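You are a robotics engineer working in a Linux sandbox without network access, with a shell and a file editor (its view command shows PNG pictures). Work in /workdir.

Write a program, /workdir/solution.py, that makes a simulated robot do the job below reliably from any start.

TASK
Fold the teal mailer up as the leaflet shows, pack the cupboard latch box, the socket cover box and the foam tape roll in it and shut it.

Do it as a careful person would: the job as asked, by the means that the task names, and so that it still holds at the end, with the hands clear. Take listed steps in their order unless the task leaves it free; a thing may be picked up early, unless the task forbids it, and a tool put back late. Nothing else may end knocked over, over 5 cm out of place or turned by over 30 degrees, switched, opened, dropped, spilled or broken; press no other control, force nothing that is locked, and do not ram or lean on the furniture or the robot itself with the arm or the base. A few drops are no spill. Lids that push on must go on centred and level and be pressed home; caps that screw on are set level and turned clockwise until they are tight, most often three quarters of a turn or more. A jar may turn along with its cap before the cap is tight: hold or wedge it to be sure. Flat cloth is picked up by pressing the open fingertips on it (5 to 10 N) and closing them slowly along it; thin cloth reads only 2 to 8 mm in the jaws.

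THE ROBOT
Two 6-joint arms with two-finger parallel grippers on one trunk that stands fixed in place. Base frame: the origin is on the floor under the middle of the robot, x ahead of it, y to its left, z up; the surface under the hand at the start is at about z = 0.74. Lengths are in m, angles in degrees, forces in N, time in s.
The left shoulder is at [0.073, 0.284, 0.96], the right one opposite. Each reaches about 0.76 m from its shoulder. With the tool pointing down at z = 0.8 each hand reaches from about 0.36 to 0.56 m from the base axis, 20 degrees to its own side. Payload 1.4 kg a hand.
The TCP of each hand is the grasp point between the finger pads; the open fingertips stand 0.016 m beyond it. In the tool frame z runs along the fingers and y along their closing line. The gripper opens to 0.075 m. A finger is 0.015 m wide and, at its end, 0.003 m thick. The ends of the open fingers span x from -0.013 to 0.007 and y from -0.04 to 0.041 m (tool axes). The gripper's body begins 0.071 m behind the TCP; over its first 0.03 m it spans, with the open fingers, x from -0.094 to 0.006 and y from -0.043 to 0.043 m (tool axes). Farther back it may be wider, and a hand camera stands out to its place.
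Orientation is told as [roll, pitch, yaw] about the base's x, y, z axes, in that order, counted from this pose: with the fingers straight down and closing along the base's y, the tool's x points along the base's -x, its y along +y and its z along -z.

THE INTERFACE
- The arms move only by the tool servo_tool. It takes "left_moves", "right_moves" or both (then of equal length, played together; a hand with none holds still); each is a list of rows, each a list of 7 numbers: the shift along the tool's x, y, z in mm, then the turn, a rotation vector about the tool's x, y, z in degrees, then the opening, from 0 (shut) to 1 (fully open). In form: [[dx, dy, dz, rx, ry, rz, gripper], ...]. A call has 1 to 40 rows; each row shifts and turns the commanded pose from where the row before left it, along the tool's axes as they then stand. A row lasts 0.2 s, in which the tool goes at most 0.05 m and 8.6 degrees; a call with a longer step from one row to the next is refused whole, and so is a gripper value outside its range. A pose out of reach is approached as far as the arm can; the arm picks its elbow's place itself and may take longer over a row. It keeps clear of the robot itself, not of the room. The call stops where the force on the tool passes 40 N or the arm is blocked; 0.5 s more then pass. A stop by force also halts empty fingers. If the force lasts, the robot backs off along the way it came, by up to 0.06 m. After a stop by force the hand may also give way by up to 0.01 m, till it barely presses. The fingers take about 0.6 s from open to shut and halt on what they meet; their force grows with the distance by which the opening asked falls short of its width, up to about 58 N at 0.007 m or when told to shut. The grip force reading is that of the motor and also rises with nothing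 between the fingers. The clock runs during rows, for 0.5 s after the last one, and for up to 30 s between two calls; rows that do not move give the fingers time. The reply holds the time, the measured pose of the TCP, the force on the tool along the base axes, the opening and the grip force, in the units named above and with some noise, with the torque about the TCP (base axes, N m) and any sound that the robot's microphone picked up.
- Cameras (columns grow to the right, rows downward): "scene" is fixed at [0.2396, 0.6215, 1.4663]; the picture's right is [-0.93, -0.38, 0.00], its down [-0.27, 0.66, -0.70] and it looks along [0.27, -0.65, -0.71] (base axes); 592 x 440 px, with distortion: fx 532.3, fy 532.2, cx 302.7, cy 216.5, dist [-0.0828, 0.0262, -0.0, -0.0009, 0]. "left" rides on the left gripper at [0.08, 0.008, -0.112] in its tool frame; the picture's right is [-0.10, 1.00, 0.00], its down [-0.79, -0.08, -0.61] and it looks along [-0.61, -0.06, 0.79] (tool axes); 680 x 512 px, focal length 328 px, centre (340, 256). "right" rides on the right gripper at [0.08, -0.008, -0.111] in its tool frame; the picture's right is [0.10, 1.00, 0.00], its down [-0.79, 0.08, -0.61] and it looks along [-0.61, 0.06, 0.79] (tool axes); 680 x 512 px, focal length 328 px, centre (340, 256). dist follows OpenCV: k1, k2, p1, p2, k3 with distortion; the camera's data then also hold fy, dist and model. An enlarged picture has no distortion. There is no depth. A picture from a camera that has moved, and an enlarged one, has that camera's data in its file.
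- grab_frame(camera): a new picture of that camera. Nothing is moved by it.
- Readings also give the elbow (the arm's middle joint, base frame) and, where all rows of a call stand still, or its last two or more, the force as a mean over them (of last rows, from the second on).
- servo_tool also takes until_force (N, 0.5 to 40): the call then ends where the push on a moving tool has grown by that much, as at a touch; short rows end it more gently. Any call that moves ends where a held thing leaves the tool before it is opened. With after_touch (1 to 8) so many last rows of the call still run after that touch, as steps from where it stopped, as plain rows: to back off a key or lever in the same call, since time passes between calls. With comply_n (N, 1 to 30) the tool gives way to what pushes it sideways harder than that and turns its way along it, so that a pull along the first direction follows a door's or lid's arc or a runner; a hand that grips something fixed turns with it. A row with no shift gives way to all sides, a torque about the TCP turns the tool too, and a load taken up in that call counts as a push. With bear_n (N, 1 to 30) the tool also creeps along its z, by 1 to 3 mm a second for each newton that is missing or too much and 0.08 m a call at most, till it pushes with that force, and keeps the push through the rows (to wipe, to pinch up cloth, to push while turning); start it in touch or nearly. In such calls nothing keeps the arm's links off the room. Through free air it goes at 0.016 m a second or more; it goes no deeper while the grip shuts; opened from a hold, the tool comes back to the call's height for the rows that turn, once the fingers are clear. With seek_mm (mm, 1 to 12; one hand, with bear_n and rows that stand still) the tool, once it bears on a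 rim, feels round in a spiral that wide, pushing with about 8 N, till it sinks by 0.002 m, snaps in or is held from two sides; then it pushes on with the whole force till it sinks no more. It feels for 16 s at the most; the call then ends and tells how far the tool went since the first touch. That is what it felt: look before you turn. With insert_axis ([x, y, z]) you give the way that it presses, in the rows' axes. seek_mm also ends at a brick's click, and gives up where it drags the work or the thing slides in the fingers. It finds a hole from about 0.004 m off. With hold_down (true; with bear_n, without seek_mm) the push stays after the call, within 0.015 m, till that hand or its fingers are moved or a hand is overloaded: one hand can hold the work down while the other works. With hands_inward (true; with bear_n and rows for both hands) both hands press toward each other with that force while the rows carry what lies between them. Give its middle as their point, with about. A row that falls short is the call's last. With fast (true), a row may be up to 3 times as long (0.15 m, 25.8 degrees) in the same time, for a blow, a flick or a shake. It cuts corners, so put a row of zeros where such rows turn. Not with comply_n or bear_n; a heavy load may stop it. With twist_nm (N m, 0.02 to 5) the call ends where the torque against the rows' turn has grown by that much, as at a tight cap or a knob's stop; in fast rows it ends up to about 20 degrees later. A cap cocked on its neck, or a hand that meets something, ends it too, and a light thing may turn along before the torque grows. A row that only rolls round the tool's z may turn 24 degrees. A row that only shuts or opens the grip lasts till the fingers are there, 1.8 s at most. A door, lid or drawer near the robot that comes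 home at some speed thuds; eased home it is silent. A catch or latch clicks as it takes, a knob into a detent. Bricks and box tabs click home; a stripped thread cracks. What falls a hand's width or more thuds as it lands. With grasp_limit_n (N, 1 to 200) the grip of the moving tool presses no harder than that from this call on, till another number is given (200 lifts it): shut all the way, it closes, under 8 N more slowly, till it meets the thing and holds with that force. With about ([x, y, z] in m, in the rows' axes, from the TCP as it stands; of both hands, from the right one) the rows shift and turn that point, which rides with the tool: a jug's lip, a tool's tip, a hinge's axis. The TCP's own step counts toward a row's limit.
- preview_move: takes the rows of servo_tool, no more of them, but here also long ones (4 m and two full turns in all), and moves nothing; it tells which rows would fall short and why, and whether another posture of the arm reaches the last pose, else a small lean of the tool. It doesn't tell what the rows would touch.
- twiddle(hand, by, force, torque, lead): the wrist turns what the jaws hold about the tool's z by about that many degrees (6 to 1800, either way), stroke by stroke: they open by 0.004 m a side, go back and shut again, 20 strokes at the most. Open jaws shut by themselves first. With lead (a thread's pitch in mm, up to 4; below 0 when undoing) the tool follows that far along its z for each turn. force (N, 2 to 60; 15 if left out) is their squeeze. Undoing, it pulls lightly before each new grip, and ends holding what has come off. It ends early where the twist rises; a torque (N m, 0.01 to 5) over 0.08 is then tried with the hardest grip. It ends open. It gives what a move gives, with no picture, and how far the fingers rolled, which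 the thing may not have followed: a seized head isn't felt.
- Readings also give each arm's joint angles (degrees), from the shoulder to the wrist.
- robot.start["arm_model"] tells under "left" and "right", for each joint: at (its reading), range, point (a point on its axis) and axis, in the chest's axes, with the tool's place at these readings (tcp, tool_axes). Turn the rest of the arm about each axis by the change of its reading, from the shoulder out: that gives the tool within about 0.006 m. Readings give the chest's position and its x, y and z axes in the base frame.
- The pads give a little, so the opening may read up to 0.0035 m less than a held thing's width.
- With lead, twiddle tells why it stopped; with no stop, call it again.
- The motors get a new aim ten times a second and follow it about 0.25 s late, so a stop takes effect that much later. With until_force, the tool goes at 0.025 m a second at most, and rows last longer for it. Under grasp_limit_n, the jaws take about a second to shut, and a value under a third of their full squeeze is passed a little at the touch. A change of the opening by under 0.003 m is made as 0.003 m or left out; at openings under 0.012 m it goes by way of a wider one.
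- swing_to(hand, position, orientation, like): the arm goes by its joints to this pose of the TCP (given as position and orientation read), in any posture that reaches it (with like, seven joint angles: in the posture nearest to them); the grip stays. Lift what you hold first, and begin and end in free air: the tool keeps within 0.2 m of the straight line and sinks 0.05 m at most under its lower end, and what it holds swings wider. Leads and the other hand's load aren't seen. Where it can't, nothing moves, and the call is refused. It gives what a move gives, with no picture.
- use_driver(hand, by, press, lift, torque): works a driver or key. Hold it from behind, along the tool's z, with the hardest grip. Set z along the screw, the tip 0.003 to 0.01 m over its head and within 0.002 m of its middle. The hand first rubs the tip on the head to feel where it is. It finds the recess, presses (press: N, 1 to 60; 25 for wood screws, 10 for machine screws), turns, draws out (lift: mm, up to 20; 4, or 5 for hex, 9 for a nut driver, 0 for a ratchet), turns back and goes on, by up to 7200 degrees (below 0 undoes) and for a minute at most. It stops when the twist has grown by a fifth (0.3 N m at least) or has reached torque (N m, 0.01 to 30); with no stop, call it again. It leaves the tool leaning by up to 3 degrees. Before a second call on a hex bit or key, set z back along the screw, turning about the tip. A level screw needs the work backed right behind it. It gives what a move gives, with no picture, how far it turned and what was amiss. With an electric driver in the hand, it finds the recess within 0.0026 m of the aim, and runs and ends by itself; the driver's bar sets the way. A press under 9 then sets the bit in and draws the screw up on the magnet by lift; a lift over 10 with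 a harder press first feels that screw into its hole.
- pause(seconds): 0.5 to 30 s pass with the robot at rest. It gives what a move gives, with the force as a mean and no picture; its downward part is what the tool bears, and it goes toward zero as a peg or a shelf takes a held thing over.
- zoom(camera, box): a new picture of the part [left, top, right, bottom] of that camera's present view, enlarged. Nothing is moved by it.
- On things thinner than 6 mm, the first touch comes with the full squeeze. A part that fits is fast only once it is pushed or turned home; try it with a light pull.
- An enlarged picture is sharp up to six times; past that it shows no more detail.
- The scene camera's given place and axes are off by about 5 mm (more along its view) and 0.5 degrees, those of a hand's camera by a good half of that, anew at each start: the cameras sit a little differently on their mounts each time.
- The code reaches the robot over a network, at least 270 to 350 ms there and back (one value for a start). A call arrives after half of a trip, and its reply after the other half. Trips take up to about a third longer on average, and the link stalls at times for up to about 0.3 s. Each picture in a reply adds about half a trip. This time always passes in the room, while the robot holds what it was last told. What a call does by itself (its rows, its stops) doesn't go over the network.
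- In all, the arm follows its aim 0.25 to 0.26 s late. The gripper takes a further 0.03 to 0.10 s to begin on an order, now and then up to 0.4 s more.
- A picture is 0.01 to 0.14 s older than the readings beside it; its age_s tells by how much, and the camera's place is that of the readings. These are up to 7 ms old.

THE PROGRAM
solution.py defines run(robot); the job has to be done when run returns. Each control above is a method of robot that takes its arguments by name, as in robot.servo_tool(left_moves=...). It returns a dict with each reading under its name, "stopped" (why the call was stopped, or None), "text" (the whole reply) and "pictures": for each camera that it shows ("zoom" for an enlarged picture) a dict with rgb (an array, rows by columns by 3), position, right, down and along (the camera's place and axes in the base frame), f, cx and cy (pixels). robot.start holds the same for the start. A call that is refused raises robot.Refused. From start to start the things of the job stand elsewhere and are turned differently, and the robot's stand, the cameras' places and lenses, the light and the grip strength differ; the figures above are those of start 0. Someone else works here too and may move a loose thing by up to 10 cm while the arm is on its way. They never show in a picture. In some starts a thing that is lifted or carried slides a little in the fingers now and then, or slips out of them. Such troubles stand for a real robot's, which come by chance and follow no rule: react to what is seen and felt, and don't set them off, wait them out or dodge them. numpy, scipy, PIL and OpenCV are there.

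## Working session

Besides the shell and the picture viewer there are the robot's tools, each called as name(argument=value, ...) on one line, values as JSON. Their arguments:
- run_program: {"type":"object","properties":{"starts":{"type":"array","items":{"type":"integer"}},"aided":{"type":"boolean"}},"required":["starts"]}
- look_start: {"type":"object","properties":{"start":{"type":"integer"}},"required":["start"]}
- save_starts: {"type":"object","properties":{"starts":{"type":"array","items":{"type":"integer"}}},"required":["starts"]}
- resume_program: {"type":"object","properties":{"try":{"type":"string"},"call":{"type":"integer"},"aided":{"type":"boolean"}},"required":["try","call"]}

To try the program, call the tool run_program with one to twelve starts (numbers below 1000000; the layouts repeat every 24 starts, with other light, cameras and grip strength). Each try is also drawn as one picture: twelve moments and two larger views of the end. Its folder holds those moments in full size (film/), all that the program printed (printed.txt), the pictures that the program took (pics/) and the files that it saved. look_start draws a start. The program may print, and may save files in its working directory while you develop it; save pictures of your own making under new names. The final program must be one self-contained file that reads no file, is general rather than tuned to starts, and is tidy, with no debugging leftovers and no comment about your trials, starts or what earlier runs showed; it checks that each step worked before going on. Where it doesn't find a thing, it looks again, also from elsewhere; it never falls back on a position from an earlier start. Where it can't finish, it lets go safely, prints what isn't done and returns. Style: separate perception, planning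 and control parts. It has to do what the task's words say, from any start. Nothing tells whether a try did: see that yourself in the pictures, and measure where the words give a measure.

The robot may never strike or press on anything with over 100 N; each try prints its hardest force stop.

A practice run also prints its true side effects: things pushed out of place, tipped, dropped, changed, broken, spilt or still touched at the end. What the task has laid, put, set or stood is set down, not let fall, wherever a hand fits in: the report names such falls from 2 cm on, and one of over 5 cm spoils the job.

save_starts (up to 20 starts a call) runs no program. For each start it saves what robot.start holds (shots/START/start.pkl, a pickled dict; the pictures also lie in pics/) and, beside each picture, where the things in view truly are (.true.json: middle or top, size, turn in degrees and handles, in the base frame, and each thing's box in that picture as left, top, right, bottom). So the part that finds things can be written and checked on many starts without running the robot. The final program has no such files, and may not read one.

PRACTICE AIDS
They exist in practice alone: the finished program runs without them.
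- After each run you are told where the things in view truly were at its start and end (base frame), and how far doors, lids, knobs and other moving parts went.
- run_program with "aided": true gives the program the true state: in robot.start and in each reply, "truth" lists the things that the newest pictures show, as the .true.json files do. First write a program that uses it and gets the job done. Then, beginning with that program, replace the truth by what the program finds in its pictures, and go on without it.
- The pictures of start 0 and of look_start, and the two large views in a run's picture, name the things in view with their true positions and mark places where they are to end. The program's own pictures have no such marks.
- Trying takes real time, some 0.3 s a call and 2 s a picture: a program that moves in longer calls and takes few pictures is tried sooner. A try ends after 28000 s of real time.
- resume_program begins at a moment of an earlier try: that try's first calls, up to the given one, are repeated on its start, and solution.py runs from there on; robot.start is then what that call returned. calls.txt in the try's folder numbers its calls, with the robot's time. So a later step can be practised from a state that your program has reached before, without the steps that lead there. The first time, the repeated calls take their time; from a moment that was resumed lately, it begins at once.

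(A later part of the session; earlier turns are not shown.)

```bash
cd /workdir; cat src/ctl.py
```

```text
# ======================================================================= control

STIFFNESS = np.array([80, 80, 80, 10, 10, 10.0])  # of the joints, N m per radian


class Arm:
    """What is known of one arm. 'Read' poses are the motors', the others are corrected."""

    def __init__(self, start, hand):
        self.hand = hand
        self.kinematics = Kinematics(start, hand)
        self.offsets, self.shift = np.zeros(6), np.zeros(3)
        self.opening, self.contact, self.load = OPEN, np.array(FINGERTIPS), np.zeros((0, 3))
        self.update(start)
        self.resync()
        self.adrift = False
        self.camera = inverse(self.read) @ camera_frame(start["pictures"][hand])

    def update(self, reply):
        rotation = Rotation.from_euler("xyz", reply[f"{self.hand}_orientation"], degrees=True).as_matrix()
        self.angles = np.array(reply[f"{self.hand}_joint angles"])[Kinematics.USED]
        self.width = 1000 * reply[f"{self.hand}_width"]
        self.note(pose(rotation @ FINGERS_DOWN, 1000 * np.array(reply[f"{self.hand}_position"])))

    def note(self, read):
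        self.read = shifted(read, self.shift)
        self.angles = self.kinematics.solve(self.read, self.angles)[0]

    def base_shift(self, offsets, shift):
        """The arm's shift in all: the robot reads its tool's place nearly right in front of the shoulder."""
        forward, ahead = self.kinematics.forward, np.array([0, 20, 90, 70, 90, 0.0])
        return shift + forward(ahead)[:3, 3] - forward(ahead + offsets)[:3, 3]

    def camera_model(self):
        """The camera's present pose as it depends on the arm's errors."""
        angles = self.angles

        def camera_pose(offsets, shift):
            return shifted(self.kinematics.forward(angles + offsets), self.base_shift(offsets, shift)) @ self.camera

        return camera_pose

    def correct(self, offsets, shift):
        self.offsets, self.shift = offsets, self.base_shift(offsets, shift)
        self.kinematics.move_base(self.shift)
        self.read, self.command = shifted(self.read, self.shift), shifted(self.command, self.shift)
        self.aim = self.kinematics.forward(self.posture + offsets)

    def resync(self):
        """Take the place where the arm has got to as its command, which the robot's own may miss by a little."""
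        self.command, self.aim, self.posture = self.read, self.tool, self.angles
        self.push, self.adrift = np.zeros(3), True

    @property
    def tool(self):
        return self.kinematics.forward(self.angles + self.offsets)

    @property
    def lag(self):
        """How far the fingertips are short of their aim."""
        return apply(self.aim, FINGERTIPS) - apply(self.tool, FINGERTIPS)

    def parts(self):
        tool, joints, _ = self.kinematics.chain(self.angles + self.offsets)
        return hand_parts(tool, self.width) + link_parts(joints)

    def levers(self, angles):
        """Motion of the point that pushes, in m for a radian of each joint."""
        tool, points, axes = self.kinematics.chain(angles)
        return np.cross(axes, apply(tool, self.contact) - points) / 1000

    def give(self, direction):
        """How many mm the fingertips yield to a newton along a direction."""
        return 1000 * ((self.levers(self.angles + self.offsets) @ direction) ** 2 / STIFFNESS).sum()

    def aim_at(self, goal, push, opening, contact):
        """Command the pose that takes the tool to a corrected one, with a point of it pushing with a force."""
        angles, miss = self.kinematics.solve(goal, self.posture + self.offsets)
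        if miss > 12:
            raise OutOfReach(f"a pose is out of the {self.hand} arm's reach")
        self.posture, self.aim = angles - self.offsets, goal
        self.push, self.opening, self.contact = push, opening, contact
        self.command = self.kinematics.forward(self.posture + np.degrees(self.levers(angles) @ push / STIFFNESS))
        return self.command, opening

    def commands_to(self, point, count):
        tool, now = self.aim, (self.push, self.opening, self.contact)
        then = (point.push, self.opening if point.opening is None else point.opening, point.contact)
        return [self.aim_at(between(tool, point.tool, share), *(a + share * (b - a) for a, b in zip(now, then)))
                for share in np.linspace(0, 1, count + 1)[1:]]

    def rows_needed(self, point, step):
        """The last few mm down to the table are taken slowly."""
        distance, angle = gap(self.aim, point.tool)
        now, then = (np.vstack(hand_parts(tool, self.opening)[:2])[:, 2].min() - TABLE_Z
                     for tool in (self.aim, point.tool))
        pushing = np.linalg.norm(point.push - self.push) / 3
        return int(np.ceil(max(1, distance / step, pushing + max(angle / 7, (now - then) / 3 * (then < 4)))))


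def servo_rows(commands):
    """Rows that lead from the first of these (pose, opening) pairs through the others."""
    steps = [(inverse(before) @ after, opening) for (before, _), (after, opening) in zip(commands, commands[1:])]
    return [[*map(float, step[:3, 3]), *map(float, rotation_vector(step[:3, :3])), float(np.clip(opening / OPEN, 0, 1))]
            for step, opening in steps]


class Rig:
    """Both arms, moved along paths of corrected poses, and the cameras."""

    def __init__(self, robot, room):
        self.robot, self.room = robot, room
        self.arms = {hand: Arm(robot.start, hand) for hand in HANDS}
        self.mounts = {camera: np.eye(4) for camera in (*HANDS, "scene")}
        self.scene = {key: value for key, value in robot.start["pictures"]["scene"].items() if key != "rgb"}
        self.clicks = 0

    def __getitem__(self, hand):
        return self.arms[hand]

    def hear(self, reply):
        self.clicks += sum(line.count("click") for line in reply.get("text", "").splitlines() if "heard" in line)
        return reply

    def take(self, reply):
        for arm in self.arms.values():
            arm.update(reply)
        return self.hear(reply)

    def send(self, rows, **options):
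        for first in range(0, len(next(iter(rows.values()))), 40):
            moves = {f"{hand}_moves": part[first:first + 40] for hand, part in rows.items()}
            try:
                reply = self.take(self.robot.servo_tool(**moves, **options))
            except self.robot.Refused:
                reply = None
            if reply and reply["stopped"]:
                for arm in self.arms.values():
                    arm.resync()
                raise Stopped(reply["stopped"])
            if not reply or "out of reach" in reply["text"]:
                for hand in rows:
                    self[hand].resync()
                    self.anchor(hand)
                raise Trouble("a move fell short")

    def anchor(self, hand):
        """Give the command on record as an absolute pose, so that the rows, all relative, count from it again."""
        arm = self[hand]
        orientation = Rotation.from_matrix(arm.command[:3, :3] @ FINGERS_DOWN.T).as_euler("xyz", degrees=True)
        try:
            reply = self.robot.swing_to(hand=hand, position=((arm.command[:3, 3] - arm.shift) / 1000).tolist(),
                                        orientation=orientation.tolist(), like=np.insert(arm.posture, 2, 0).tolist())
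        except self.robot.Refused:
            reply = None
        arm.adrift = False
        if not reply or self.take(reply)["stopped"]:
            arm.resync()

    def draft(self, paths, step, shares):
        """The arms as they will be after these paths, played with a share of their pushes, and their commands."""
        arms = {hand: copy.copy(self[hand]) for hand in paths}
        commands = {hand: [(arm.command, arm.opening)] for hand, arm in arms.items()}
        for index in range(max(map(len, paths.values()))):
            points = {hand: path[min(index, len(path) - 1)] for hand, path in paths.items()}
            points = {hand: point._replace(push=shares[hand] * np.array(point.push)) for hand, point in points.items()}
            count = max(arms[hand].rows_needed(point, step) for hand, point in points.items())
            for hand, point in points.items():
                commands[hand] += arms[hand].commands_to(point, count)
        return arms, commands

    def falling_short(self, commands):
        """The hands whose commands the robot would not follow to the end."""
        moves = {f"{hand}_moves": servo_rows(part[:-1:len(part) // 40 + 1] + part[-1:])
                 for hand, part in commands.items()}
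        text = self.hear(self.robot.preview_move(**moves))["text"]
        return [hand for hand in commands if f"{hand} hand would fall short" in text]

    def follow(self, paths, step, rest=0):
        """A push commands a pose well beyond the real one; it is eased where the robot would not accept that pose."""
        shares = dict.fromkeys(paths, 1.0)
        for _ in range(8):
            arms, commands = self.draft(paths, step, shares)
            short = self.falling_short(commands)
            if not short:
                for hand, arm in arms.items():
                    vars(self[hand]).update(vars(arm), adrift=arm.adrift or shares[hand] < 1)
                return self.send({hand: servo_rows(part + part[-1:] * rest) for hand, part in commands.items()})
            if not any(np.any(point.push) for hand in short for point in paths[hand]):
                break
            shares.update({hand: 0.87 * shares[hand] for hand in short})
        raise OutOfReach(f"the {short[0]} arm would meet the robot or a joint's end")

    def pushes(self, hands):
        """Paths on which these hands take up again the pushes that a stop would end."""
        return [{hand: [Waypoint(arm.aim, arm.push, None, arm.contact)]}
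                for hand, arm in self.arms.items() if hand in hands and np.any(arm.push)]

    def move(self, paths, step=35.0, rest=0):
        """Play paths together (hand: poses or waypoints), at most step mm a row, and then so many still rows.

        The robot stops when card slides out from between the pads or jolts the hand that holds it down;
        that does no harm, so the move then goes on.
        """
        paths = {hand: [point if isinstance(point, Waypoint) else Waypoint(point) for point in path]
                 for hand, path in paths.items()}
        holding = self.pushes(set(HANDS) - set(paths))
        try:
            self.follow(paths, step, rest)
        except Stopped as stop:
            harmless = ["left the tool"] + [f"({hand} hand)" for hold in holding for hand in hold]
            if not any(words in str(stop) for words in harmless) or any(len(arm.load) for arm in self.arms.values()):
                raise
            for hold in holding:
                self.follow(hold, 8)
            for hand, path in paths.items():
                self[hand].opening = self[hand].width
                paths[hand] = path[int(np.argmin([gap(self[hand].tool, point.tool)[0] for point in path])):]
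            self.follow(paths, step, rest)

    def grip(self, hand, opening, limit=200):
        """Move the jaws; if their jolt stops a hand that presses on the card, that hand takes up its push again."""
        holding, rows = self.pushes([other(hand)]) + self.pushes([hand]), {hand: [[0.0] * 6 + [float(opening / OPEN)]]}
        self[hand].opening = opening
        try:
            self.send(rows, grasp_limit_n=limit)
        except Stopped:
            if not holding:
                raise
            for hold in holding:
                self.follow(hold, 8)
            self.send(rows, grasp_limit_n=limit)
        return self[hand].width

    def wait(self, seconds):
        self.take(self.robot.pause(seconds=seconds))

    def obstacle(self, hand):
        """The other arm, as something to measure distances from."""
        return cKDTree(np.vstack(self[other(hand)].parts()))

    def swing(self, hand, angles, opening=None):
        """Go to a posture through free air."""
        arm = self[hand]
        arm.opening = arm.opening if opening is None else opening
        for route in islice(routes(arm, angles, self.room, self.obstacle(hand)), 12):
            with suppress(OutOfReach):
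                self.move({hand: list(map(arm.kinematics.forward, route))}, step=45)
                break
        else:
            raise OutOfReach(f"the {hand} arm finds no way to a pose")
        if arm.adrift or np.any(np.greater(gap(arm.command, arm.read), (6.5, 1.6))):
            self.anchor(hand)

    def travel(self, hand, tool, opening=None):
        angles = posture_for(self[hand], tool, slack=0.5)
        if angles is None:
            raise OutOfReach(f"a pose is out of the {hand} arm's reach")
        self.swing(hand, angles, opening)

    def rest(self, *hands):
        for hand in hands or HANDS:
            if gap(self[hand].aim, standby(hand))[0] > 5:
                self.travel(hand, standby(hand))

    def view(self, camera, around=None):
        """A new view; the scene camera's is enlarged if a point and a radius around it are given."""
        if around:
            local = apply(inverse(camera_frame(self.scene)), around[0])
            middle = local[:2] / local[2] * self.scene["f"] + (self.scene["cx"], self.scene["cy"])
            half = np.array([1, 0.75]) * around[1] / local[2] * self.scene["f"]
            limit = 2 * np.array([self.scene["cx"], self.scene["cy"]]) - 24
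            box = [*np.clip(middle - half, 0, limit - half), *np.clip(middle + half, half, limit)]
            picture = self.hear(self.robot.zoom(camera=camera, box=[int(edge) for edge in box]))["pictures"]["zoom"]
        else:
            picture = self.hear(self.robot.grab_frame(camera=camera))["pictures"][camera]
        frame, doubt = camera_frame(picture), (1.5, 0.1)
        if camera in HANDS:
            arm = self[camera]
            arm.note(frame @ inverse(arm.camera))
            frame, doubt = arm.tool @ arm.camera, np.array([1.0, 0.25]) * (1 + np.linalg.norm(arm.push) / 6)
        parts = [part for hand, arm in self.arms.items() for index, part in enumerate(arm.parts())
                 if hand != camera or index in SEEN_BY_OWN_CAMERA]
        return View(picture, frame @ self.mounts[camera], doubt, parts)
```

```bash
cd /workdir; sed -n 1,480p src/job.py
```

```text
# ======================================================================= the job


class Survey:
    """Getting to know the robot's errors and the table."""

    def __init__(self, rig):
        self.rig, self.room = rig, rig.room

    def first_sight(self):
        for attempt in range(3):
            views = [self.rig.view("scene")] + [self.rig.view(hand) for hand in HANDS if attempt]
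            blank = find_blank(views)
            if blank:
                return Fit(views[:1], blank, FLAT_DOUBT).mailer, views[0]
            for hand in HANDS:
                self.rig.travel(hand, for_hand(hand, pose(lean(-20, -20 - 10 * attempt, 15), (370, 250, 940))))
        raise Trouble("the flat mailer is not to be seen")

    def calibrate(self):
        """Find the joints' offsets and the cameras' true mounts from views of the flat blank."""
        rig = self.rig
        rig.rest()
        blank, scene = self.first_sight()
        self.room.mailer = blank
        located = locate_camera(scene, blank)
        shots = [("scene", lambda *_: scene.frame, *located)] if located else []
        for hand in HANDS:
            arm = rig[hand]
            postures = viewpoints(arm, apply(blank.place, (15, 0, 0)), self.room, rig.obstacle(hand), (215, 290), 25)
            for angles in varied_tour(postures, arm.posture, 10):
                with suppress(OutOfReach):
                    rig.swing(hand, angles, 0)
                view = rig.view(hand)
                located = locate_camera(view, blank)
                if located:
                    shots.append((hand, arm.camera_model(), *located))
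            if sum(shot[0] == hand for shot in shots) < 5:
                raise Trouble(f"the {hand} camera has too few good views of the mailer")
            rig.rest(hand)
        place, errors, misfits = calibrate(shots, blank)
        if np.median(misfits) > 2.5:
            raise Trouble("the views of the mailer do not agree")
        self.room.mailer = blank.at(place)
        for camera, (offsets, shift, mount) in errors.items():
            rig.mounts[camera] = mount
            if camera in HANDS:
                rig[camera].correct(offsets, shift)

    def side_views(self, hand):
        """Views of the table on one side, each from another place."""
        for tool in (pose(lean(0, 0, 20), (440, 330, 950)), pose(lean(-70, 0, 10), (420, 250, 930)),
                     pose(lean(0, 15, 5), (330, 400, 930))):
            self.rig.travel(hand, for_hand(hand, tool), OPEN)
            yield self.rig.view(hand)

    def ground_for(self, item):
        """Plan of the table without the places of the other things."""
        ground = self.room.table.margin(plan_points(0)) > -10
        for thing in self.room.items:
            if thing is not item and thing.place is not None:
                ground &= ~thing.covers(plan_points(0), 10)
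        return ground

    def map_table(self):
        views = [self.rig.view("scene")] + [view for hand in HANDS for view in self.side_views(hand)]
        self.room.table = Table(views, self.room.mailer)
        for item in self.room.items[::-1]:
            item.place = find_item(item, views, self.ground_for(item))
            if item.place is None:
                self.search(item)

    def search(self, item):
        """Look for a thing all over the table, beginning on the side where it was last seen."""
        views = [self.rig.view("scene")]
        for hand in HANDS[::-1] if item.place is not None and item.place[1, 3] < 0 else HANDS:
            self.rig.rest(other(hand))
            views += self.side_views(hand)
            self.rig.travel(hand, for_hand(hand, pose(lean(-20, -30, 15), (370, 250, 950))))
            views.append(self.rig.view(hand))
            place = find_item(item, views, self.ground_for(item))
            if place is not None:
                item.place = place
                return
        raise Trouble(f"the {item.name} is not to be seen")


WORK_X = 405.0  # both hands reach all round the mailer when its middle lies this far ahead


def stay(*push):
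    """The hand keeps its aim and pushes with this force."""
    return Waypoint(None, push)


class Bench:
    """The mailer as it was last seen, and moves that are given in its frame for the left hand."""

    def __init__(self, rig):
        self.rig, self.room = rig, rig.room
        self.creased, self.spans, self.holds, self.upset = set(), {}, {}, False

    @property
    def mailer(self):
        return self.room.mailer

    def expect(self, folds):
        """Folds that are about to change, each with its least, likeliest and greatest angle."""
        self.room.mailer = self.mailer.but({key: angles[1] for key, angles in folds.items()})
        self.spans.update({key: angles[::2] for key, angles in folds.items()})
        self.creased.update(folds)

    def settle(self, folds):
        """Folds that are locked at a right angle from now on."""
        self.room.mailer = self.mailer.but(dict.fromkeys(folds, 90))
        self.spans = {key: span for key, span in self.spans.items() if key not in folds}
        self.creased.difference_update(folds)

    def doubt(self):
        folds = [30 if key in self.spans else 5 if key in self.creased else 0.7 for key in list(PANELS)[1:]]
        return np.array([*((4, 4, 2) if self.holds else (12, 12, 6)), *folds], float)

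    def more_views(self, hand):
        """Ever more views of the mailer; for the later ones a hand that is free goes elsewhere."""
        middle = apply(self.mailer.place, (20, 0, 40))
        yield self.rig.view(hand)
        yield self.rig.view("scene", (middle, 300))
        if other(hand) not in self.holds:
            yield self.rig.view(other(hand))
        if hand not in self.holds:
            arm = self.rig[hand]
            postures = viewpoints(arm, middle, self.room, self.rig.obstacle(hand), (260, 330), 40)
            for angles in varied_tour(postures, arm.posture, 3) if postures else ():
                with suppress(OutOfReach):
                    self.rig.swing(hand, angles)
                yield self.rig.view(hand)

    def look(self, hand, least=2):
        """Update the mailer from at least so many views, the first of them by this hand's camera."""
        views = []
        for view in self.more_views(hand):
            views.append(view)
            fit = len(views) >= least and track(views, self.mailer, self.doubt(), self.spans)
            if fit:
                self.room.mailer, self.spans = fit.mailer, {}
                return
        raise Trouble("the mailer is not to be made out")

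    def placed(self, hand, point):
        place = self.mailer.place
        tool = self.rig[hand].aim if point.tool is None else place @ for_hand(hand, point.tool)
        return point._replace(tool=tool, push=place[:3, :3] @ (np.array(point.push) * (1, SIDES[hand], 1)))

    def play(self, paths, step=15.0, rest=0):
        self.rig.move({hand: [self.placed(hand, point) for point in path] for hand, path in paths.items()}, step, rest)

    def go(self, hand, point):
        self.free(hand)
        point = self.placed(hand, point)
        self.rig.travel(hand, point.tool, point.opening)

    def approach(self, hand, point):
        """Go to where a piece of work begins, and take a last look from there."""
        self.go(hand, point)
        self.look(hand, least=1)
        if gap(self.rig[hand].aim, self.placed(hand, point).tool)[0] > 15:
            self.go(hand, point)

    def press(self, hand, points, force, most, slack=5.0):
        """Follow waypoints whose push of 1 N is scaled to what it takes to keep up with them."""
        arm = self.rig[hand]
        for point in points:
            point = self.placed(hand, point)
            for _ in range(3):
                self.rig.move({hand: [point._replace(push=force * point.push)]}, step=8)
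                lag, spent = arm.lag @ point.push, force >= most
                force = np.clip(force + 0.8 * lag / arm.give(point.push), 0, most)
                if lag < slack or spent:
                    break

    def clear(self, *hands):
        for hand in hands or HANDS:
            self.free(hand)
            self.rig.rest(hand)

    def hold(self, hand, kind, force=None):
        """Press the mailer onto the table."""
        path = HOLDS[kind]
        bearing = path[-1] if force is None else path[-1]._replace(push=(0, 0, -force))
        if self.holds.get(hand) != kind:
            self.clear(other(hand))
            self.approach(hand, path[0])
            self.play({hand: path[:-2]}, step=25)
            self.holds[hand] = kind
            self.play({hand: [path[-2], bearing]}, step=5, rest=1)
        elif abs(self.rig[hand].push[2] - bearing.push[2]) > 1 and not self.rig[hand].adrift:
            self.play({hand: [stay(*bearing.push)]})

    def pinch(self, hand, kind, tool_for, opening, retreat, down=0.0):
        """Take a panel between the fingers."""
        if self.holds.get(hand) != (kind, opening, retreat):
            self.approach(hand, Waypoint(backed(tool_for(self.mailer), retreat), opening=opening))
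            self.play({hand: [Waypoint(backed(tool_for(self.mailer), distance)) for distance in (retreat, 0)]})
            self.holds[hand] = (kind, opening, retreat)
            self.rig.grip(hand, 0, 40)
            if down:
                self.play({hand: [stay(0, 0, -down)]})

    def free(self, hand):
        """End a hold."""
        kind, tool = self.holds.pop(hand, None), self.rig[hand].aim
        if kind in HOLDS:
            self.rig.move({hand: [tool, shifted(tool, (0, 0, 18)), self.placed(hand, HOLDS[kind][0]).tool]}, step=25)
        elif kind:
            self.rig.move({hand: [tool]})
            self.rig.grip(hand, kind[1])
            self.rig.move({hand: [backed(tool, kind[2])]}, step=20)

    def draw_back(self, hand):
        """Take the force off, let go of the card and leave along the fingers."""
        arm = self.rig[hand]
        if self.mailer and gap(arm.tool, standby(hand))[0] > 30 and self.mailer.distance(np.vstack(arm.parts())) < 90:
            tool = arm.tool
            self.rig.move({hand: [tool]})
            if arm.width > 1.5:
                self.rig.grip(hand, min(OPEN, arm.width + 25))
            self.rig.move({hand: [shifted(backed(tool, 70), (0, 0, 5))]}, step=15)

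    def back_off(self):
        """After a mishap both hands leave the mailer as well as they can, one that holds it last."""
        for hand in sorted(HANDS, key=self.holds.__contains__):
            with suppress(Trouble):
                if hand in self.holds:
                    self.free(hand)
                else:
                    self.draw_back(hand)
            with suppress(Trouble):
                self.rig.rest(hand)

    def recover(self):
        """Back off and find the mailer again, from either side."""
        self.upset = True
        self.back_off()
        try:
            self.look("left", least=3)
        except Trouble:
            self.back_off()
            self.look("right", least=4)

    def ensure(self, what, done, action, tries=3):
        """Repeat an action (it is told the number of the attempt) until its result is seen."""
        for attempt in range(tries):
            if done():
                return
            try:
                action(attempt)
            except Trouble:
                self.recover()
        if not done():
            raise Trouble(f"could not {what}")

    def carry(self, goal, distance, angle):
        """Slide the mailer to a place by its front wall."""
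        def reach(hand, pinch):
            def reachable(place):
                return all(posture_for(self.rig[hand], backed(place @ pinch, off)) is not None for off in (0, 75))

            places = [between(self.mailer.place, goal, share) for share in np.linspace(0, 1, 21)]
            return list(takewhile(reachable, places))

        def merit(choice):
            """The arm on the lid's side would have to reach over the lid."""
            hand, index = choice
            behind_lid = SIDES[hand] * wrap(self.mailer["yaw"]) > 40
            return len(reach(hand, wall_pinches(self.mailer)[index])) * (0.15 if behind_lid else 1)

        def slide(_):
            hand, index = max(product(HANDS, (0, 1)), key=merit)
            self.clear(other(hand))
            self.approach(hand, Waypoint(for_hand(hand, backed(wall_pinches(self.mailer)[index], 75)), opening=45))
            pinch = wall_pinches(self.mailer)[index]
            places = reach(hand, pinch)
            if len(places) < 2:
                raise Trouble("the front wall is out of reach")
            self.rig.move({hand: [backed(places[0] @ pinch, 60), places[0] @ pinch]}, step=15)
            self.rig.grip(hand, 0, 15)
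            self.room.mailer = self.mailer.at(places[-1])
            carried = [shifted(place @ pinch, (0, 0, 3)) for place in places[::2]]
            self.rig.move({hand: [*carried, places[-1] @ pinch]}, step=15)
            self.rig.grip(hand, 40)
            self.rig.move({hand: [backed(places[-1] @ pinch, 75)]}, step=20)
            self.look(hand)

        def arrived():
            return np.all(np.less(gap(self.mailer.place, goal), (distance, angle)))

        self.ensure("slide the mailer to its place", arrived, slide, tries=5)

    def centre(self):
        """Bring the mailer back before the robot if it has been pushed away; after a mishap, more exactly."""
        self.carry(on_table(WORK_X, 0, 0), *((10, 3.5) if self.upset else (18, 6)))
        self.upset = False

    def lean_lid_back(self, hand, goal, expected):
        self.approach(hand, open_lid(self.mailer, goal)[0][0])
        way_in, bend, way_out = open_lid(self.mailer, goal)
        self.play({hand: way_in})
        self.expect({"lid": (-10, expected, self.mailer["lid"] + 10)})
        self.play({hand: bend}, step=10)
        self.rig.wait(6)
        self.play({hand: way_out})
        self.look(hand)


class Handler:
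    """Picking the things up and setting them down."""

    def __init__(self, bench, survey):
        self.bench, self.survey, self.rig, self.room = bench, survey, bench.rig, bench.room
        self.items, self.packed, self.taken_at = self.room.items, [], None

    def others(self, item):
        return [thing for thing in self.items if thing is not item] + [self.room.mailer]

    def hand_for(self, item):
        return "left" if item.place[1, 3] > 0 else "right"

    def grasp_for(self, item, loose):
        return choose_grasp(self.rig[self.hand_for(item)], item, item.place, self.others(item), loose)

    def sight(self, item, hand, radius=150.0):
        """Update a thing's place from this hand's camera; False if it is not near where it was."""
        view, level = self.rig.view(hand), item.place[2, 3] - TABLE_Z
        seen = find_item(item, [view], np.linalg.norm(plan_points(level) - item.place[:3, 3], axis=2) < radius, level)
        if seen is not None:
            turns = round((heading(item.place) - heading(seen)) / 180)
            item.place = fit_item(item, view, seen @ pose(turn("z", 0 if item.round else 180 * turns)))
        return seen is not None

    def hover(self, item, loose):
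        """Bring a hand close over a thing, wherever it has got to; returns the hand and the grasp."""
        for _ in range(6):
            hand, grasp = self.hand_for(item), self.grasp_for(item, loose)
            if grasp is None:
                raise Trouble(f"the {item.name} is out of reach")

            def still_there(height, tolerance):
                if not self.sight(item, hand):
                    self.withdraw(hand)
                    self.survey.search(item)
                    return False
                near = np.all(np.less(gap(self.rig[hand].aim, backed(item.place @ grasp, height)), tolerance))
                return near and can_grasp(self.rig[hand], item.place @ grasp)

            if abs(item.place[1, 3]) < 250:
                self.bench.clear(other(hand))
            self.rig.travel(hand, backed(item.place @ grasp, 70), OPEN)
            if still_there(70, (18, 10)):
                self.rig.move({hand: [backed(item.place @ grasp, 24)]}, step=15)
                if still_there(24, (10, 8)):
                    return hand, grasp
                self.withdraw(hand)
        raise Trouble(f"the {item.name} cannot be located")

    def withdraw(self, hand):
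        """Draw a hand that is low over the table back along its fingers."""
        tool = self.rig[hand].aim
        if tool[2, 3] < TABLE_Z + 65:
            self.rig.move({hand: [backed(tool, TABLE_Z + 90 - tool[2, 3])]}, step=20)

    def pick(self, item, hand, grasp):
        tool = self.taken_at = item.place @ grasp
        self.rig.move({hand: [tool]}, step=8)
        if not item.size[1] - 12 < self.rig.grip(hand, 0, 14 if item.round else 25) < item.size[1] + 6:
            raise Trouble(f"the {item.name} is not in the fingers")
        self.rig[hand].load = apply(inverse(grasp), item.hull)
        self.rig.move({hand: [shifted(tool, (0, 0, 40))]}, step=15)
        self.check_grip(item, hand)

    def check_grip(self, item, hand):
        if self.rig[hand].width < item.size[1] - 12:
            raise Trouble(f"the {item.name} has slipped out of the fingers")

    def release(self, hand, opening):
        self.rig.grip(hand, opening)
        self.rig[hand].load = np.zeros((0, 3))

    def set_down(self, hand, tool):
        self.rig.move({hand: [shifted(tool, (0, 0, 10)), tool, Waypoint(tool, (0, 0, -2))]}, step=12)
        self.release(hand, OPEN)
        self.rig.move({hand: [tool, backed(tool, 70)]}, step=25)

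    def park(self, item):
        hand, grasp = self.hover(item, loose=True)
        place = parking_place(self.rig[hand], item, grasp, self.others(item), self.room)
        self.pick(item, hand, grasp)
        self.rig.travel(hand, shifted(place @ grasp, (0, 0, 40)))
        self.check_grip(item, hand)
        item.place = place
        self.set_down(hand, place @ grasp)
        if not self.sight(item, hand, 90):
            raise Trouble(f"the {item.name} is not where it was set down")

    def empty_hands(self, item):
        """After a mishap: a thing that is still held goes back to where it was taken."""
        for hand in HANDS:
            arm = self.rig[hand]
            if len(arm.load) and arm.width > item.size[1] - 12:
                self.rig.travel(hand, shifted(self.taken_at, (0, 0, 40)))
                self.set_down(hand, self.taken_at)
            elif len(arm.load) or arm.tool[2, 3] < TABLE_Z + 65:
                self.release(hand, max(arm.width, item.size[1] + 8))
                self.withdraw(hand)

    def set_aside(self, item):
        for _ in range(4):
            if np.abs(apply(item.place, item.hull)[:, 1]).min() > 420 and self.grasp_for(item, loose=False) is not None:
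                return
            try:
                return self.park(item)
            except Trouble:
                self.empty_hands(item)
                self.survey.search(item)
        raise Trouble(f"could not set the {item.name} aside")

    def clear_table(self):
        """The outermost thing goes first, until the blank has room to be turned and folded."""
        for item in sorted(self.items, key=lambda item: -abs(item.place[1, 3])):
            self.set_aside(item)

    def put_in(self, item, level):
        bench = self.bench
        if self.grasp_for(item, loose=False) is None:
            self.park(item)
        hand, grasp = self.hover(item, loose=False)
        self.pick(item, hand, grasp)
        way_in, lowering = packing_path(level)
        bench.clear(other(hand))
        bench.go(hand, way_in[0])
        self.check_grip(item, hand)
        bench.look(hand)
        bench.play({hand: way_in[1:]}, step=20)
        self.check_grip(item, hand)
        bench.play({hand: lowering}, step=10, rest=1)
        self.release(hand, item.size[1] + 8)
        bench.play({hand: [lowering[1]] + way_in[:0:-1]}, step=15)

    def is_inside(self, item, level):
        """Whether a look into the tray, with either hand's camera, shows the thing there."""
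        first, before, tray = self.hand_for(item), item.place, self.room.mailer.place
        for hand in (first, other(first)):
            self.bench.clear(other(hand))
            self.bench.go(hand, OVER_TRAY)
            item.place = tray @ pose(turn("z", 90), (0, 0, level))
            if self.sight(item, hand, 70) and np.all(np.abs(apply(inverse(tray), item.place[:3, 3])[:2]) < (40, 70)):
                return True
        item.place = before
        return False

    def pack(self):
        """The things are stacked in the middle, where the wings and the flap will not meet them."""
        self.bench.clear()
        for item in self.items[len(self.packed):]:
            level = CARD + sum(thing.size[2] for thing in self.packed)
            for _ in range(4):
                try:
                    self.bench.centre()
                    self.put_in(item, level)
                except Trouble:
                    self.empty_hands(item)
                    self.bench.recover()
                if self.is_inside(item, level):
                    break
                self.survey.search(item)
            else:
                raise Trouble(f"could not pack the {item.name}")
            self.packed.append(item)
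```

```bash
cd /workdir; sed -n 480,933p src/job.py
```

```text
class Folder:
    """The leaflet's steps up to the open tray."""

    def __init__(self, bench):
        self.bench, self.rig, self.room = bench, bench.rig, bench.room
        self.overfolded = set()

    @property
    def mailer(self):
        return self.room.mailer

    @property
    def lid_hand(self):
        """The hand on the lid's side while the mailer lies sideways."""
        return "left" if wrap(self.mailer["yaw"]) > 0 else "right"

    def lay_sideways(self):
        """With the lid to one side, each hand has room behind one of the long walls."""
        bench, planner = self.bench, DragPlanner(self.rig.arms, self.room.table, self.room.items)

        def arrived():
            return off_sideways(self.mailer["x"] + 1j * self.mailer["y"], self.mailer["yaw"], self.room.table) < 1

        def drag(_):
            for hand, path, expected in planner.next_drags(self.mailer.place):
                with suppress(OutOfReach):
                    bench.clear(other(hand))
                    self.rig.travel(hand, path[0], 0)
                    self.rig.move({hand: path[1:]}, step=13)
                    self.room.mailer = self.mailer.at(expected)
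                    return bench.look(hand)
            raise Trouble("no part of the blank is within reach")

        bench.clear()
        bench.look("left", least=3)
        bench.ensure("turn the blank", arrived, drag, tries=20)

    def edge_height(self, name, point):
        return on_panel(self.mailer, name, (*point, 0))[0][2]

    def raise_front(self):
        bench, holder = self.bench, self.lid_hand
        hand = other(holder)

        def advance(attempt):
            bench.hold(holder, "from the lid's side")
            if self.mailer["front"] < 4:
                way_in, lift, way_out = lift_front(-30 - 8 * (attempt % 3))
                bench.approach(hand, way_in[0])
                bench.play({hand: way_in}, step=20)
                bench.expect({"front": (0, 9, 35)})
                bench.play({hand: lift, holder: [stay(0, 0, -24)] * 3 + [stay(-9, 0, -24)]}, step=6)
                bench.play({hand: way_out, holder: [stay(0, 0, -18)]}, step=12)
            else:
                hook, (fold, way_out) = hook_front(), fold_front()
                bench.go(hand, hook[0])
                bench.expect({"front": (0, 77, 100)})
                bench.play({hand: hook}, step=10)
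                bench.play({hand: fold}, step=12)
                self.rig.wait(6)
                bench.play({hand: way_out}, step=18)
            bench.look(hand)

        bench.ensure("raise the front wall", lambda: self.mailer["front"] > 58, advance, tries=8)

    def work_place(self, y, yaw):
        """As far out as the hands like it, if the table's edge and the leaflet allow."""
        table, reaches = self.room.table, np.arange(WORK_X, 369, -5)
        free = [x for x in reaches if table.leaflet_distance(np.array([x, y, TABLE_Z])) > STRIP_END + 25]
        return on_table(max(table.front + 68, free[0] if free else reaches[-1]), y, yaw)

    def raise_back(self):
        bench, hand = self.bench, self.lid_hand
        bench.carry(self.work_place(-30 * SIDES[hand], 93 * SIDES[hand]), 30, 7)

        def advance(attempt):
            bench.hold(other(hand), "from the front")
            if self.edge_height("flap", (LID_END, 0)) < 11:
                way_in, lift, way_out = lift_lid(-10 + 12 * (attempt % 3))
                bench.approach(hand, way_in[0])
                bench.play({hand: way_in}, step=20)
                bench.expect({"back": (0, 4, 25), "lid": (0, 2, 25)})
                bench.play({hand: lift}, step=8, rest=3)
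                bench.play({hand: way_out}, step=18)
            else:
                if self.mailer["back"] < 30:
                    swing, way_out = swing_lid()
                    bench.go(hand, swing[0])
                    bench.expect({"back": (0, 45, 90), "lid": (-5, 9, 70), "flap": (-5, 0, 25)})
                    bench.play({hand: swing}, step=16, rest=10)
                    bench.play({hand: way_out}, step=20)
                fold, way_out = fold_back()
                bench.go(hand, fold[0])
                bench.expect({"back": (0, 58, 90)})
                bench.play({hand: fold}, step=12)
                self.rig.wait(6)
                bench.play({hand: way_out}, step=14)
            bench.look(hand)

        bench.ensure("raise the back wall", lambda: self.mailer["back"] > 48, advance, tries=8)

    def set_wall(self, wall, hand, yaw):
        """Bend a wall far enough over that it springs back to nearly upright."""
        bench, hands = self.bench, (hand, other(hand))
        way_in, both, alone, way_out = (dict(zip(hands, part)) for part in overfold(yaw, 161))

        def bend(_):
            bench.carry(self.work_place(-30 * SIDES[self.lid_hand], 93 * SIDES[self.lid_hand]), 50, 12)
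            for each in hands:
                if gap(self.rig[each].aim, bench.placed(each, way_in[each][0]).tool)[0] > 30:
                    bench.go(each, way_in[each][0]._replace(tool=backed(way_in[each][0].tool, 50)))
            bench.play(way_in, step=20)
            bench.expect({"back": (50, 84, 100), "front": (50, 84 if wall == "front" else 78, 100)})
            bench.creased.update(f"{side} {wall} ear" for side in SIDES)
            bench.play(both, step=10)
            bench.play(alone, step=8)
            self.rig.wait(8)
            bench.play(way_out, step=12)
            self.overfolded.add(wall)
            bench.look(hand, least=3)

        def upright():
            return wall in self.overfolded and self.mailer[wall] > 79

        bench.ensure(f"set the {wall} wall upright", upright, bend, tries=4)

    def set_walls(self):
        self.set_wall("back", self.lid_hand, BACK)
        self.set_wall("front", other(self.lid_hand), FRONT)
        for hand in HANDS:
            self.rig.move({hand: [backed(self.rig[hand].aim, 50)]})

    def face_robot(self):
        self.bench.carry(self.work_place(0, 0), 20, 10)
        self.bench.carry(on_table(WORK_X, 0, 0), 10, 3)

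    def fold_ears(self, hands=HANDS[::-1]):
        """An ear that stands out ever so little catches the side wall, so each has to stay a little too far in."""
        bench = self.bench
        for hand, wall in product(hands, ("front", "back")):
            name = f"{hand} {wall} ear"

            def fold(attempt):
                top = (151 if wall == "front" else 159) + 4 * attempt
                bench.centre()
                bench.hold(other(hand), "inside")
                bench.approach(hand, fold_ear(self.mailer, wall, top)[0][0])
                way_in, sweep, way_out = fold_ear(self.mailer, wall, top)
                bench.play({hand: way_in}, step=25)
                bench.expect({name: (-25, 97, 125), wall: (50, self.mailer[wall] - 5, 95)})
                bench.play({hand: sweep}, step=10)
                self.rig.wait(8)
                bench.play({hand: way_out})
                bench.look(hand)

            bench.ensure(f"fold the {name} in", lambda: self.mailer[name] > 93, fold)

    def straighten_walls(self, hand):
        """The ears of a wall that leans outward stand too high for the side wall's top to close over them."""
        bench = self.bench
        for wall, least in product(("back", "front"), (82, 78, 75)):
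            if self.mailer[wall] < least:
                bench.hold(other(hand), "inside", 22)
                way_in, nudge, way_out = straighten(self.mailer, wall)
                bench.go(hand, way_in[0])
                bench.play({hand: way_in[1:]}, step=25)
                bench.expect({wall: (50, 84, 100)})
                bench.play({hand: nudge}, step=8, rest=12)
                bench.play({hand: way_out})
                bench.look(hand)


class SideWall:
    """One side wall goes up, and its top and inner wall are rolled in until their two tabs click into the slots."""

    def __init__(self, folder, hand):
        self.folder, self.bench, self.rig, self.hand, self.stays = folder, folder.bench, folder.rig, hand, False
        self.outer, self.top, self.inner = (f"{hand} {part}" for part in ("outer", "top", "inner"))

    @property
    def mailer(self):
        return self.bench.mailer

    @property
    def rolled(self):
        return self.mailer[self.top] + self.mailer[self.inner]

    @property
    def slope(self):
        """Of the strip's free edge over its hinge on the base."""
        _, out, height = on_panel(self.mailer, self.inner, (0, SIDES[self.hand] * STRIP_END, 0))[0]
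        return np.degrees(np.arctan2(height, abs(out) - HALF_Y))

    def stands(self):
        """Only tabs that have entered their slots keep a rolled wall from springing back."""
        return self.rolled > 160 and self.mailer[self.outer] > 80

    def locked(self):
        """Both tabs were heard, or the wall stood before it was pressed home once more and stands still."""
        return self.rig.clicks >= 2 or self.stays

    def lift(self, attempt):
        bench, hand = self.bench, self.hand
        way_in, lift, way_out = lift_strip((0, 12, -12)[attempt % 3])
        bench.hold(other(hand), "inside")
        bench.approach(hand, way_in[0])
        bench.play({hand: way_in}, step=20)
        bench.expect({self.outer: (0, 1, 30), self.inner: (0, 15, 30)})
        bench.play({hand: lift}, step=8, rest=10)
        bench.play({hand: way_out}, step=18)

    def swing(self):
        bench, hand = self.bench, self.hand
        bench.hold(other(hand), "inside", 20)
        way_in, swing, way_out = swing_strip(self.slope)
        bench.go(hand, way_in[0])
        bench.expect({self.outer: (0, 38, 75)})
        bench.play({hand: way_in}, step=10)
        self.rig.grip(hand, 0, 25)
        bench.play({hand: swing}, step=12, rest=10)
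        bench.play({hand: way_out}, step=15)

    def coax(self):
        """Tabs that drag on the base are eased over it by a light pinch that slides upward."""
        bench, hand, arm = self.bench, self.hand, self.rig[self.hand]
        for _ in range(3):
            if arm.width > 14 and not self.locked():
                self.rig.grip(hand, arm.width + 4)
                bench.play({hand: [press_strip(arm.opening, above=8)]}, step=6)
                self.rig.grip(hand, 6, 8)
                bench.play({hand: [press_strip(6, above=32)]}, step=4, rest=3)

    def press(self, opening, squeeze, force):
        self.rig.grip(self.hand, opening, squeeze)
        self.bench.play({self.hand: [press_strip(opening, force)]}, step=6, rest=4)

    def seat(self):
        """The jaws squeeze and give way under the palm until the tabs find their slots; a last press levels the top."""
        for opening, squeeze, force in ((3, 8, 26), (12, 8, 26), (3, 16, 26), (12, 16, 26), (3, 60, 26), (12, 60, 26),
                                        (12, 60, 0), (3, 12, 28), (3, 60, 28), (14, 60, 28)):
            if not self.locked():
                self.press(opening, squeeze, force)
        if self.locked():
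            self.press(12, 8, 24)
        self.bench.play({self.hand: [press_strip(self.rig[self.hand].opening)]})

    def lock(self, rounds):
        for _ in range(rounds):
            self.coax()
            self.seat()
            if self.locked():
                break
        self.rig.grip(self.hand, 40)
        self.rig.move({self.hand: [backed(self.rig[self.hand].aim, 110)]}, step=15)

    def roll(self):
        bench, hand = self.bench, self.hand
        rolled, outer, standing = self.rolled, self.mailer[self.outer], self.stands()
        if standing:
            way_in, roll = [moved_by(press_strip(45, above=above), (0, 14, 0)) for above in (85, 12)], []
        else:
            way_in, roll = (raise_strip if rolled < ROLLED_BEFORE else straddle_strip)(outer), roll_strip(rolled)
        bench.hold(other(hand), "inside", 20)
        bench.go(hand, way_in[0])
        bench.expect({self.outer: (30, 88, 100), self.top: (10, 85, 110), self.inner: (20, 95, 110)})
        bench.play({hand: way_in}, step=14)
        bench.play({hand: roll + [press_strip(7, above=12)]}, step=7, rest=4)
        self.lock(1 if standing else 3)

    def make_way(self):
        """Ears that stand out and a lid whose wing leans over the side wall would stop the strip."""
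        if self.mailer[self.outer] < 13 and self.rolled < 45:
            self.folder.fold_ears([self.hand])
            self.folder.straighten_walls(self.hand)
        back_is_locked = self.mailer[f"{other(self.hand)} outer"] > 80
        if back_is_locked and self.rolled < 160 and self.mailer["back"] + self.mailer["lid"] > 93.5:
            self.bench.hold(other(self.hand), "inside", 20)
            self.bench.lean_lid_back(self.hand, -4, 2)

    def advance(self, attempt):
        """The next piece of work, as the strip stands."""
        self.bench.centre()
        self.make_way()
        stood = self.stands()
        if self.slope < 4 and self.rolled < ROLLED_BEFORE:
            self.lift(attempt)
        elif self.mailer[self.outer] < 28 and self.rolled < ROLLED_BEFORE:
            self.swing()
        else:
            self.roll()
        self.note_lock()
        self.bench.look(self.hand)
        self.stays = stood and self.stands()

    def note_lock(self):
        if self.locked():
            self.bench.settle([self.outer, self.top, self.inner, f"{self.hand} front ear", f"{self.hand} back ear"])

    def make(self):
        self.bench.ensure(f"lock the {self.hand} side wall", self.locked, self.advance, tries=7)
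        self.note_lock()
        self.rig.clicks = 0


class Closer:
    """The leaflet's last two steps."""

    def __init__(self, bench):
        self.bench, self.rig, self.room = bench, bench.rig, bench.room

    @property
    def mailer(self):
        return self.room.mailer

    def fold_flap(self):
        bench = self.bench

        def fold(attempt):
            top = 108 + 6 * attempt
            bench.centre()
            bench.pinch("right", "lid", lid_pinch, 60, 95)
            bench.approach("left", moved_by(behind_flap(self.mailer, 0, 20), (0, 0, 40)))
            bench.play({"left": [moved_by(behind_flap(self.mailer, 0, off), (0, 0, 0)) for off in (20, 0)]})
            bench.expect({"flap": (0, 58, 100)})
            bench.press("left", [behind_flap(self.mailer, angle) for angle in np.linspace(15, top, 10)], 3.5, 9)
            way_out = [moved_by(behind_flap(self.mailer, angle), (0, 0, 0)) for angle in (top - 15, top - 35, 40)]
            bench.play({"left": way_out + [moved_by(way_out[-1], (0, 90, 20))]})
            bench.look("left")

        bench.ensure("fold the tuck flap", lambda: self.mailer["flap"] > 48, fold)

    def fold_wings(self):
        bench = self.bench
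        for hand in HANDS:
            name = f"{hand} wing"

            def fold(attempt):
                bench.centre()
                if hand == "left":
                    bench.pinch("right", "lid", lid_pinch, 60, 95)
                else:
                    bench.pinch("left", "flap", flap_pinch, 40, 60, down=6)
                bench.approach(hand, fold_wing(self.mailer, 168)[0][0])
                way_in, sweep, way_out = fold_wing(self.mailer, 168 + 3 * attempt)
                bench.play({hand: way_in})
                bench.expect({name: (0, 99, 130)})
                bench.play({hand: sweep}, step=8)
                self.rig.wait(7)
                bench.play({hand: way_out}, step=12)
                bench.look(hand)

            bench.ensure(f"fold the {name}", lambda: self.mailer[name] > 91, fold)

    def press_lid(self, hand, radius, angles):
        bench = self.bench
        bench.expect({"lid": (30, 88, 95), "flap": (40, 90, 110), **{f"{side} wing": (40, 92, 110) for side in SIDES}})
        bench.press(hand, [on_lid(self.mailer, angle, radius) for angle in angles], 3, 12, slack=3)
        self.rig.wait(10)
        tool = self.rig[hand].aim
        self.rig.move({hand: [tool, shifted(tool, (0, 0, 15)), shifted(tool, (0, 0, 70))]}, step=8)

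    def tuck(self, hand):
        """The jaws keep the flap bent sharply inward while they bring the lid down, so it passes the front wall."""
        bench = self.bench
        astride = astride_lid(self.mailer, self.mailer["lid"], self.mailer["flap"], 0, 60)
        bench.approach(hand, moved_by(astride, (0, 0, 20)))
        mailer, lid, flap = self.mailer, self.mailer["lid"], self.mailer["flap"]
        bench.expect({"lid": (0, 50, 95), "flap": (30, 65, 110)})
        bench.play({hand: [astride_lid(mailer, lid, angle, force, 55)
                           for angle, force in zip(np.linspace(flap, 114, 6), np.linspace(0, 5.5, 6))]}, step=6, rest=2)
        angles = (12, 20, 28, 34, 40, 45, 50, 54, 58, 62)
        path = [astride_lid(mailer, angle, 114, 5.5) for angle in angles if angle > lid]
        bench.play({hand: path}, step=5, rest=1)
        rear_finger = apply(inverse(lid_frame(mailer, 62)) @ path[-1].tool, (0, path[-1].opening / 2, TIP))
        self.press_lid(hand, rear_finger[2] - WALL - CARD / 2, (64, 68, 73, 78, 84, 90))

    def is_tucked(self):
        """Whether the flap's edge and both wings are inside the walls."""
        edge = on_panel(self.mailer, "flap", (LID_END, 0, 0))[0]
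        return edge[0] > -HALF_X - 8 and edge[2] < WALL and all(self.mailer[f"{side} wing"] > 78 for side in SIDES)

    def shut(self):
        bench, hand = self.bench, "right"

        def advance(_):
            if self.mailer["lid"] < 32:
                self.fold_flap()
                self.fold_wings()
            bench.centre()
            bench.hold("left", "on the side wall")
            if self.mailer["lid"] < 32:
                self.tuck(hand)
            elif self.is_tucked():
                bench.approach(hand, moved_by(on_lid(self.mailer, self.mailer["lid"], 85), (0, 0, 30)))
                self.press_lid(hand, 85, np.linspace(self.mailer["lid"], 90, 4))
            else:
                bench.lean_lid_back(hand, -12, 18)
            bench.look(hand, least=3)

        bench.ensure("shut the lid", lambda: self.mailer["lid"] > 84 and self.is_tucked(), advance, tries=7)
        bench.clear()


class Job:
    def __init__(self, robot):
        self.rig = Rig(robot, Room())
        self.survey, self.bench = Survey(self.rig), Bench(self.rig)
        self.handler = Handler(self.bench, self.survey)
        self.folder, self.closer = Folder(self.bench), Closer(self.bench)

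    def steps(self):
        survey, handler, folder, closer = self.survey, self.handler, self.folder, self.closer
        return [("find the mailer", survey.calibrate),
                ("find the things", survey.map_table),
                ("set the things aside", handler.clear_table),
                ("lay the blank sideways", folder.lay_sideways),
                ("raise the front wall", folder.raise_front),
                ("raise the back wall", folder.raise_back),
                ("set both walls upright", folder.set_walls),
                ("turn the mailer to the front", folder.face_robot),
                ("fold the four ears in", folder.fold_ears),
                ("roll the left side wall", SideWall(folder, "left").make),
                ("roll the right side wall", SideWall(folder, "right").make),
                ("pack the things", handler.pack),
                ("fold the tuck flap", closer.fold_flap),
                ("fold the lid's wings", closer.fold_wings),
                ("shut the lid", closer.shut)]

    def attempt(self, step):
        """A step that has given up gets one more chance from a fresh look."""
        try:
            step()
        except Trouble:
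            self.bench.back_off()
            if self.rig.room.table:
                self.bench.recover()
            step()

    def carry_out(self):
        steps = self.steps()
        for index, (_, step) in enumerate(steps):
            try:
                self.attempt(step)
            except Trouble as trouble:
                self.bench.back_off()
                print(f"Stopped: {trouble}. Not done: {'; '.join(what for what, _ in steps[index:])}.")
                return
        print("The mailer is folded, packed and shut.")


def run(robot):
    Job(robot).carry_out()
```

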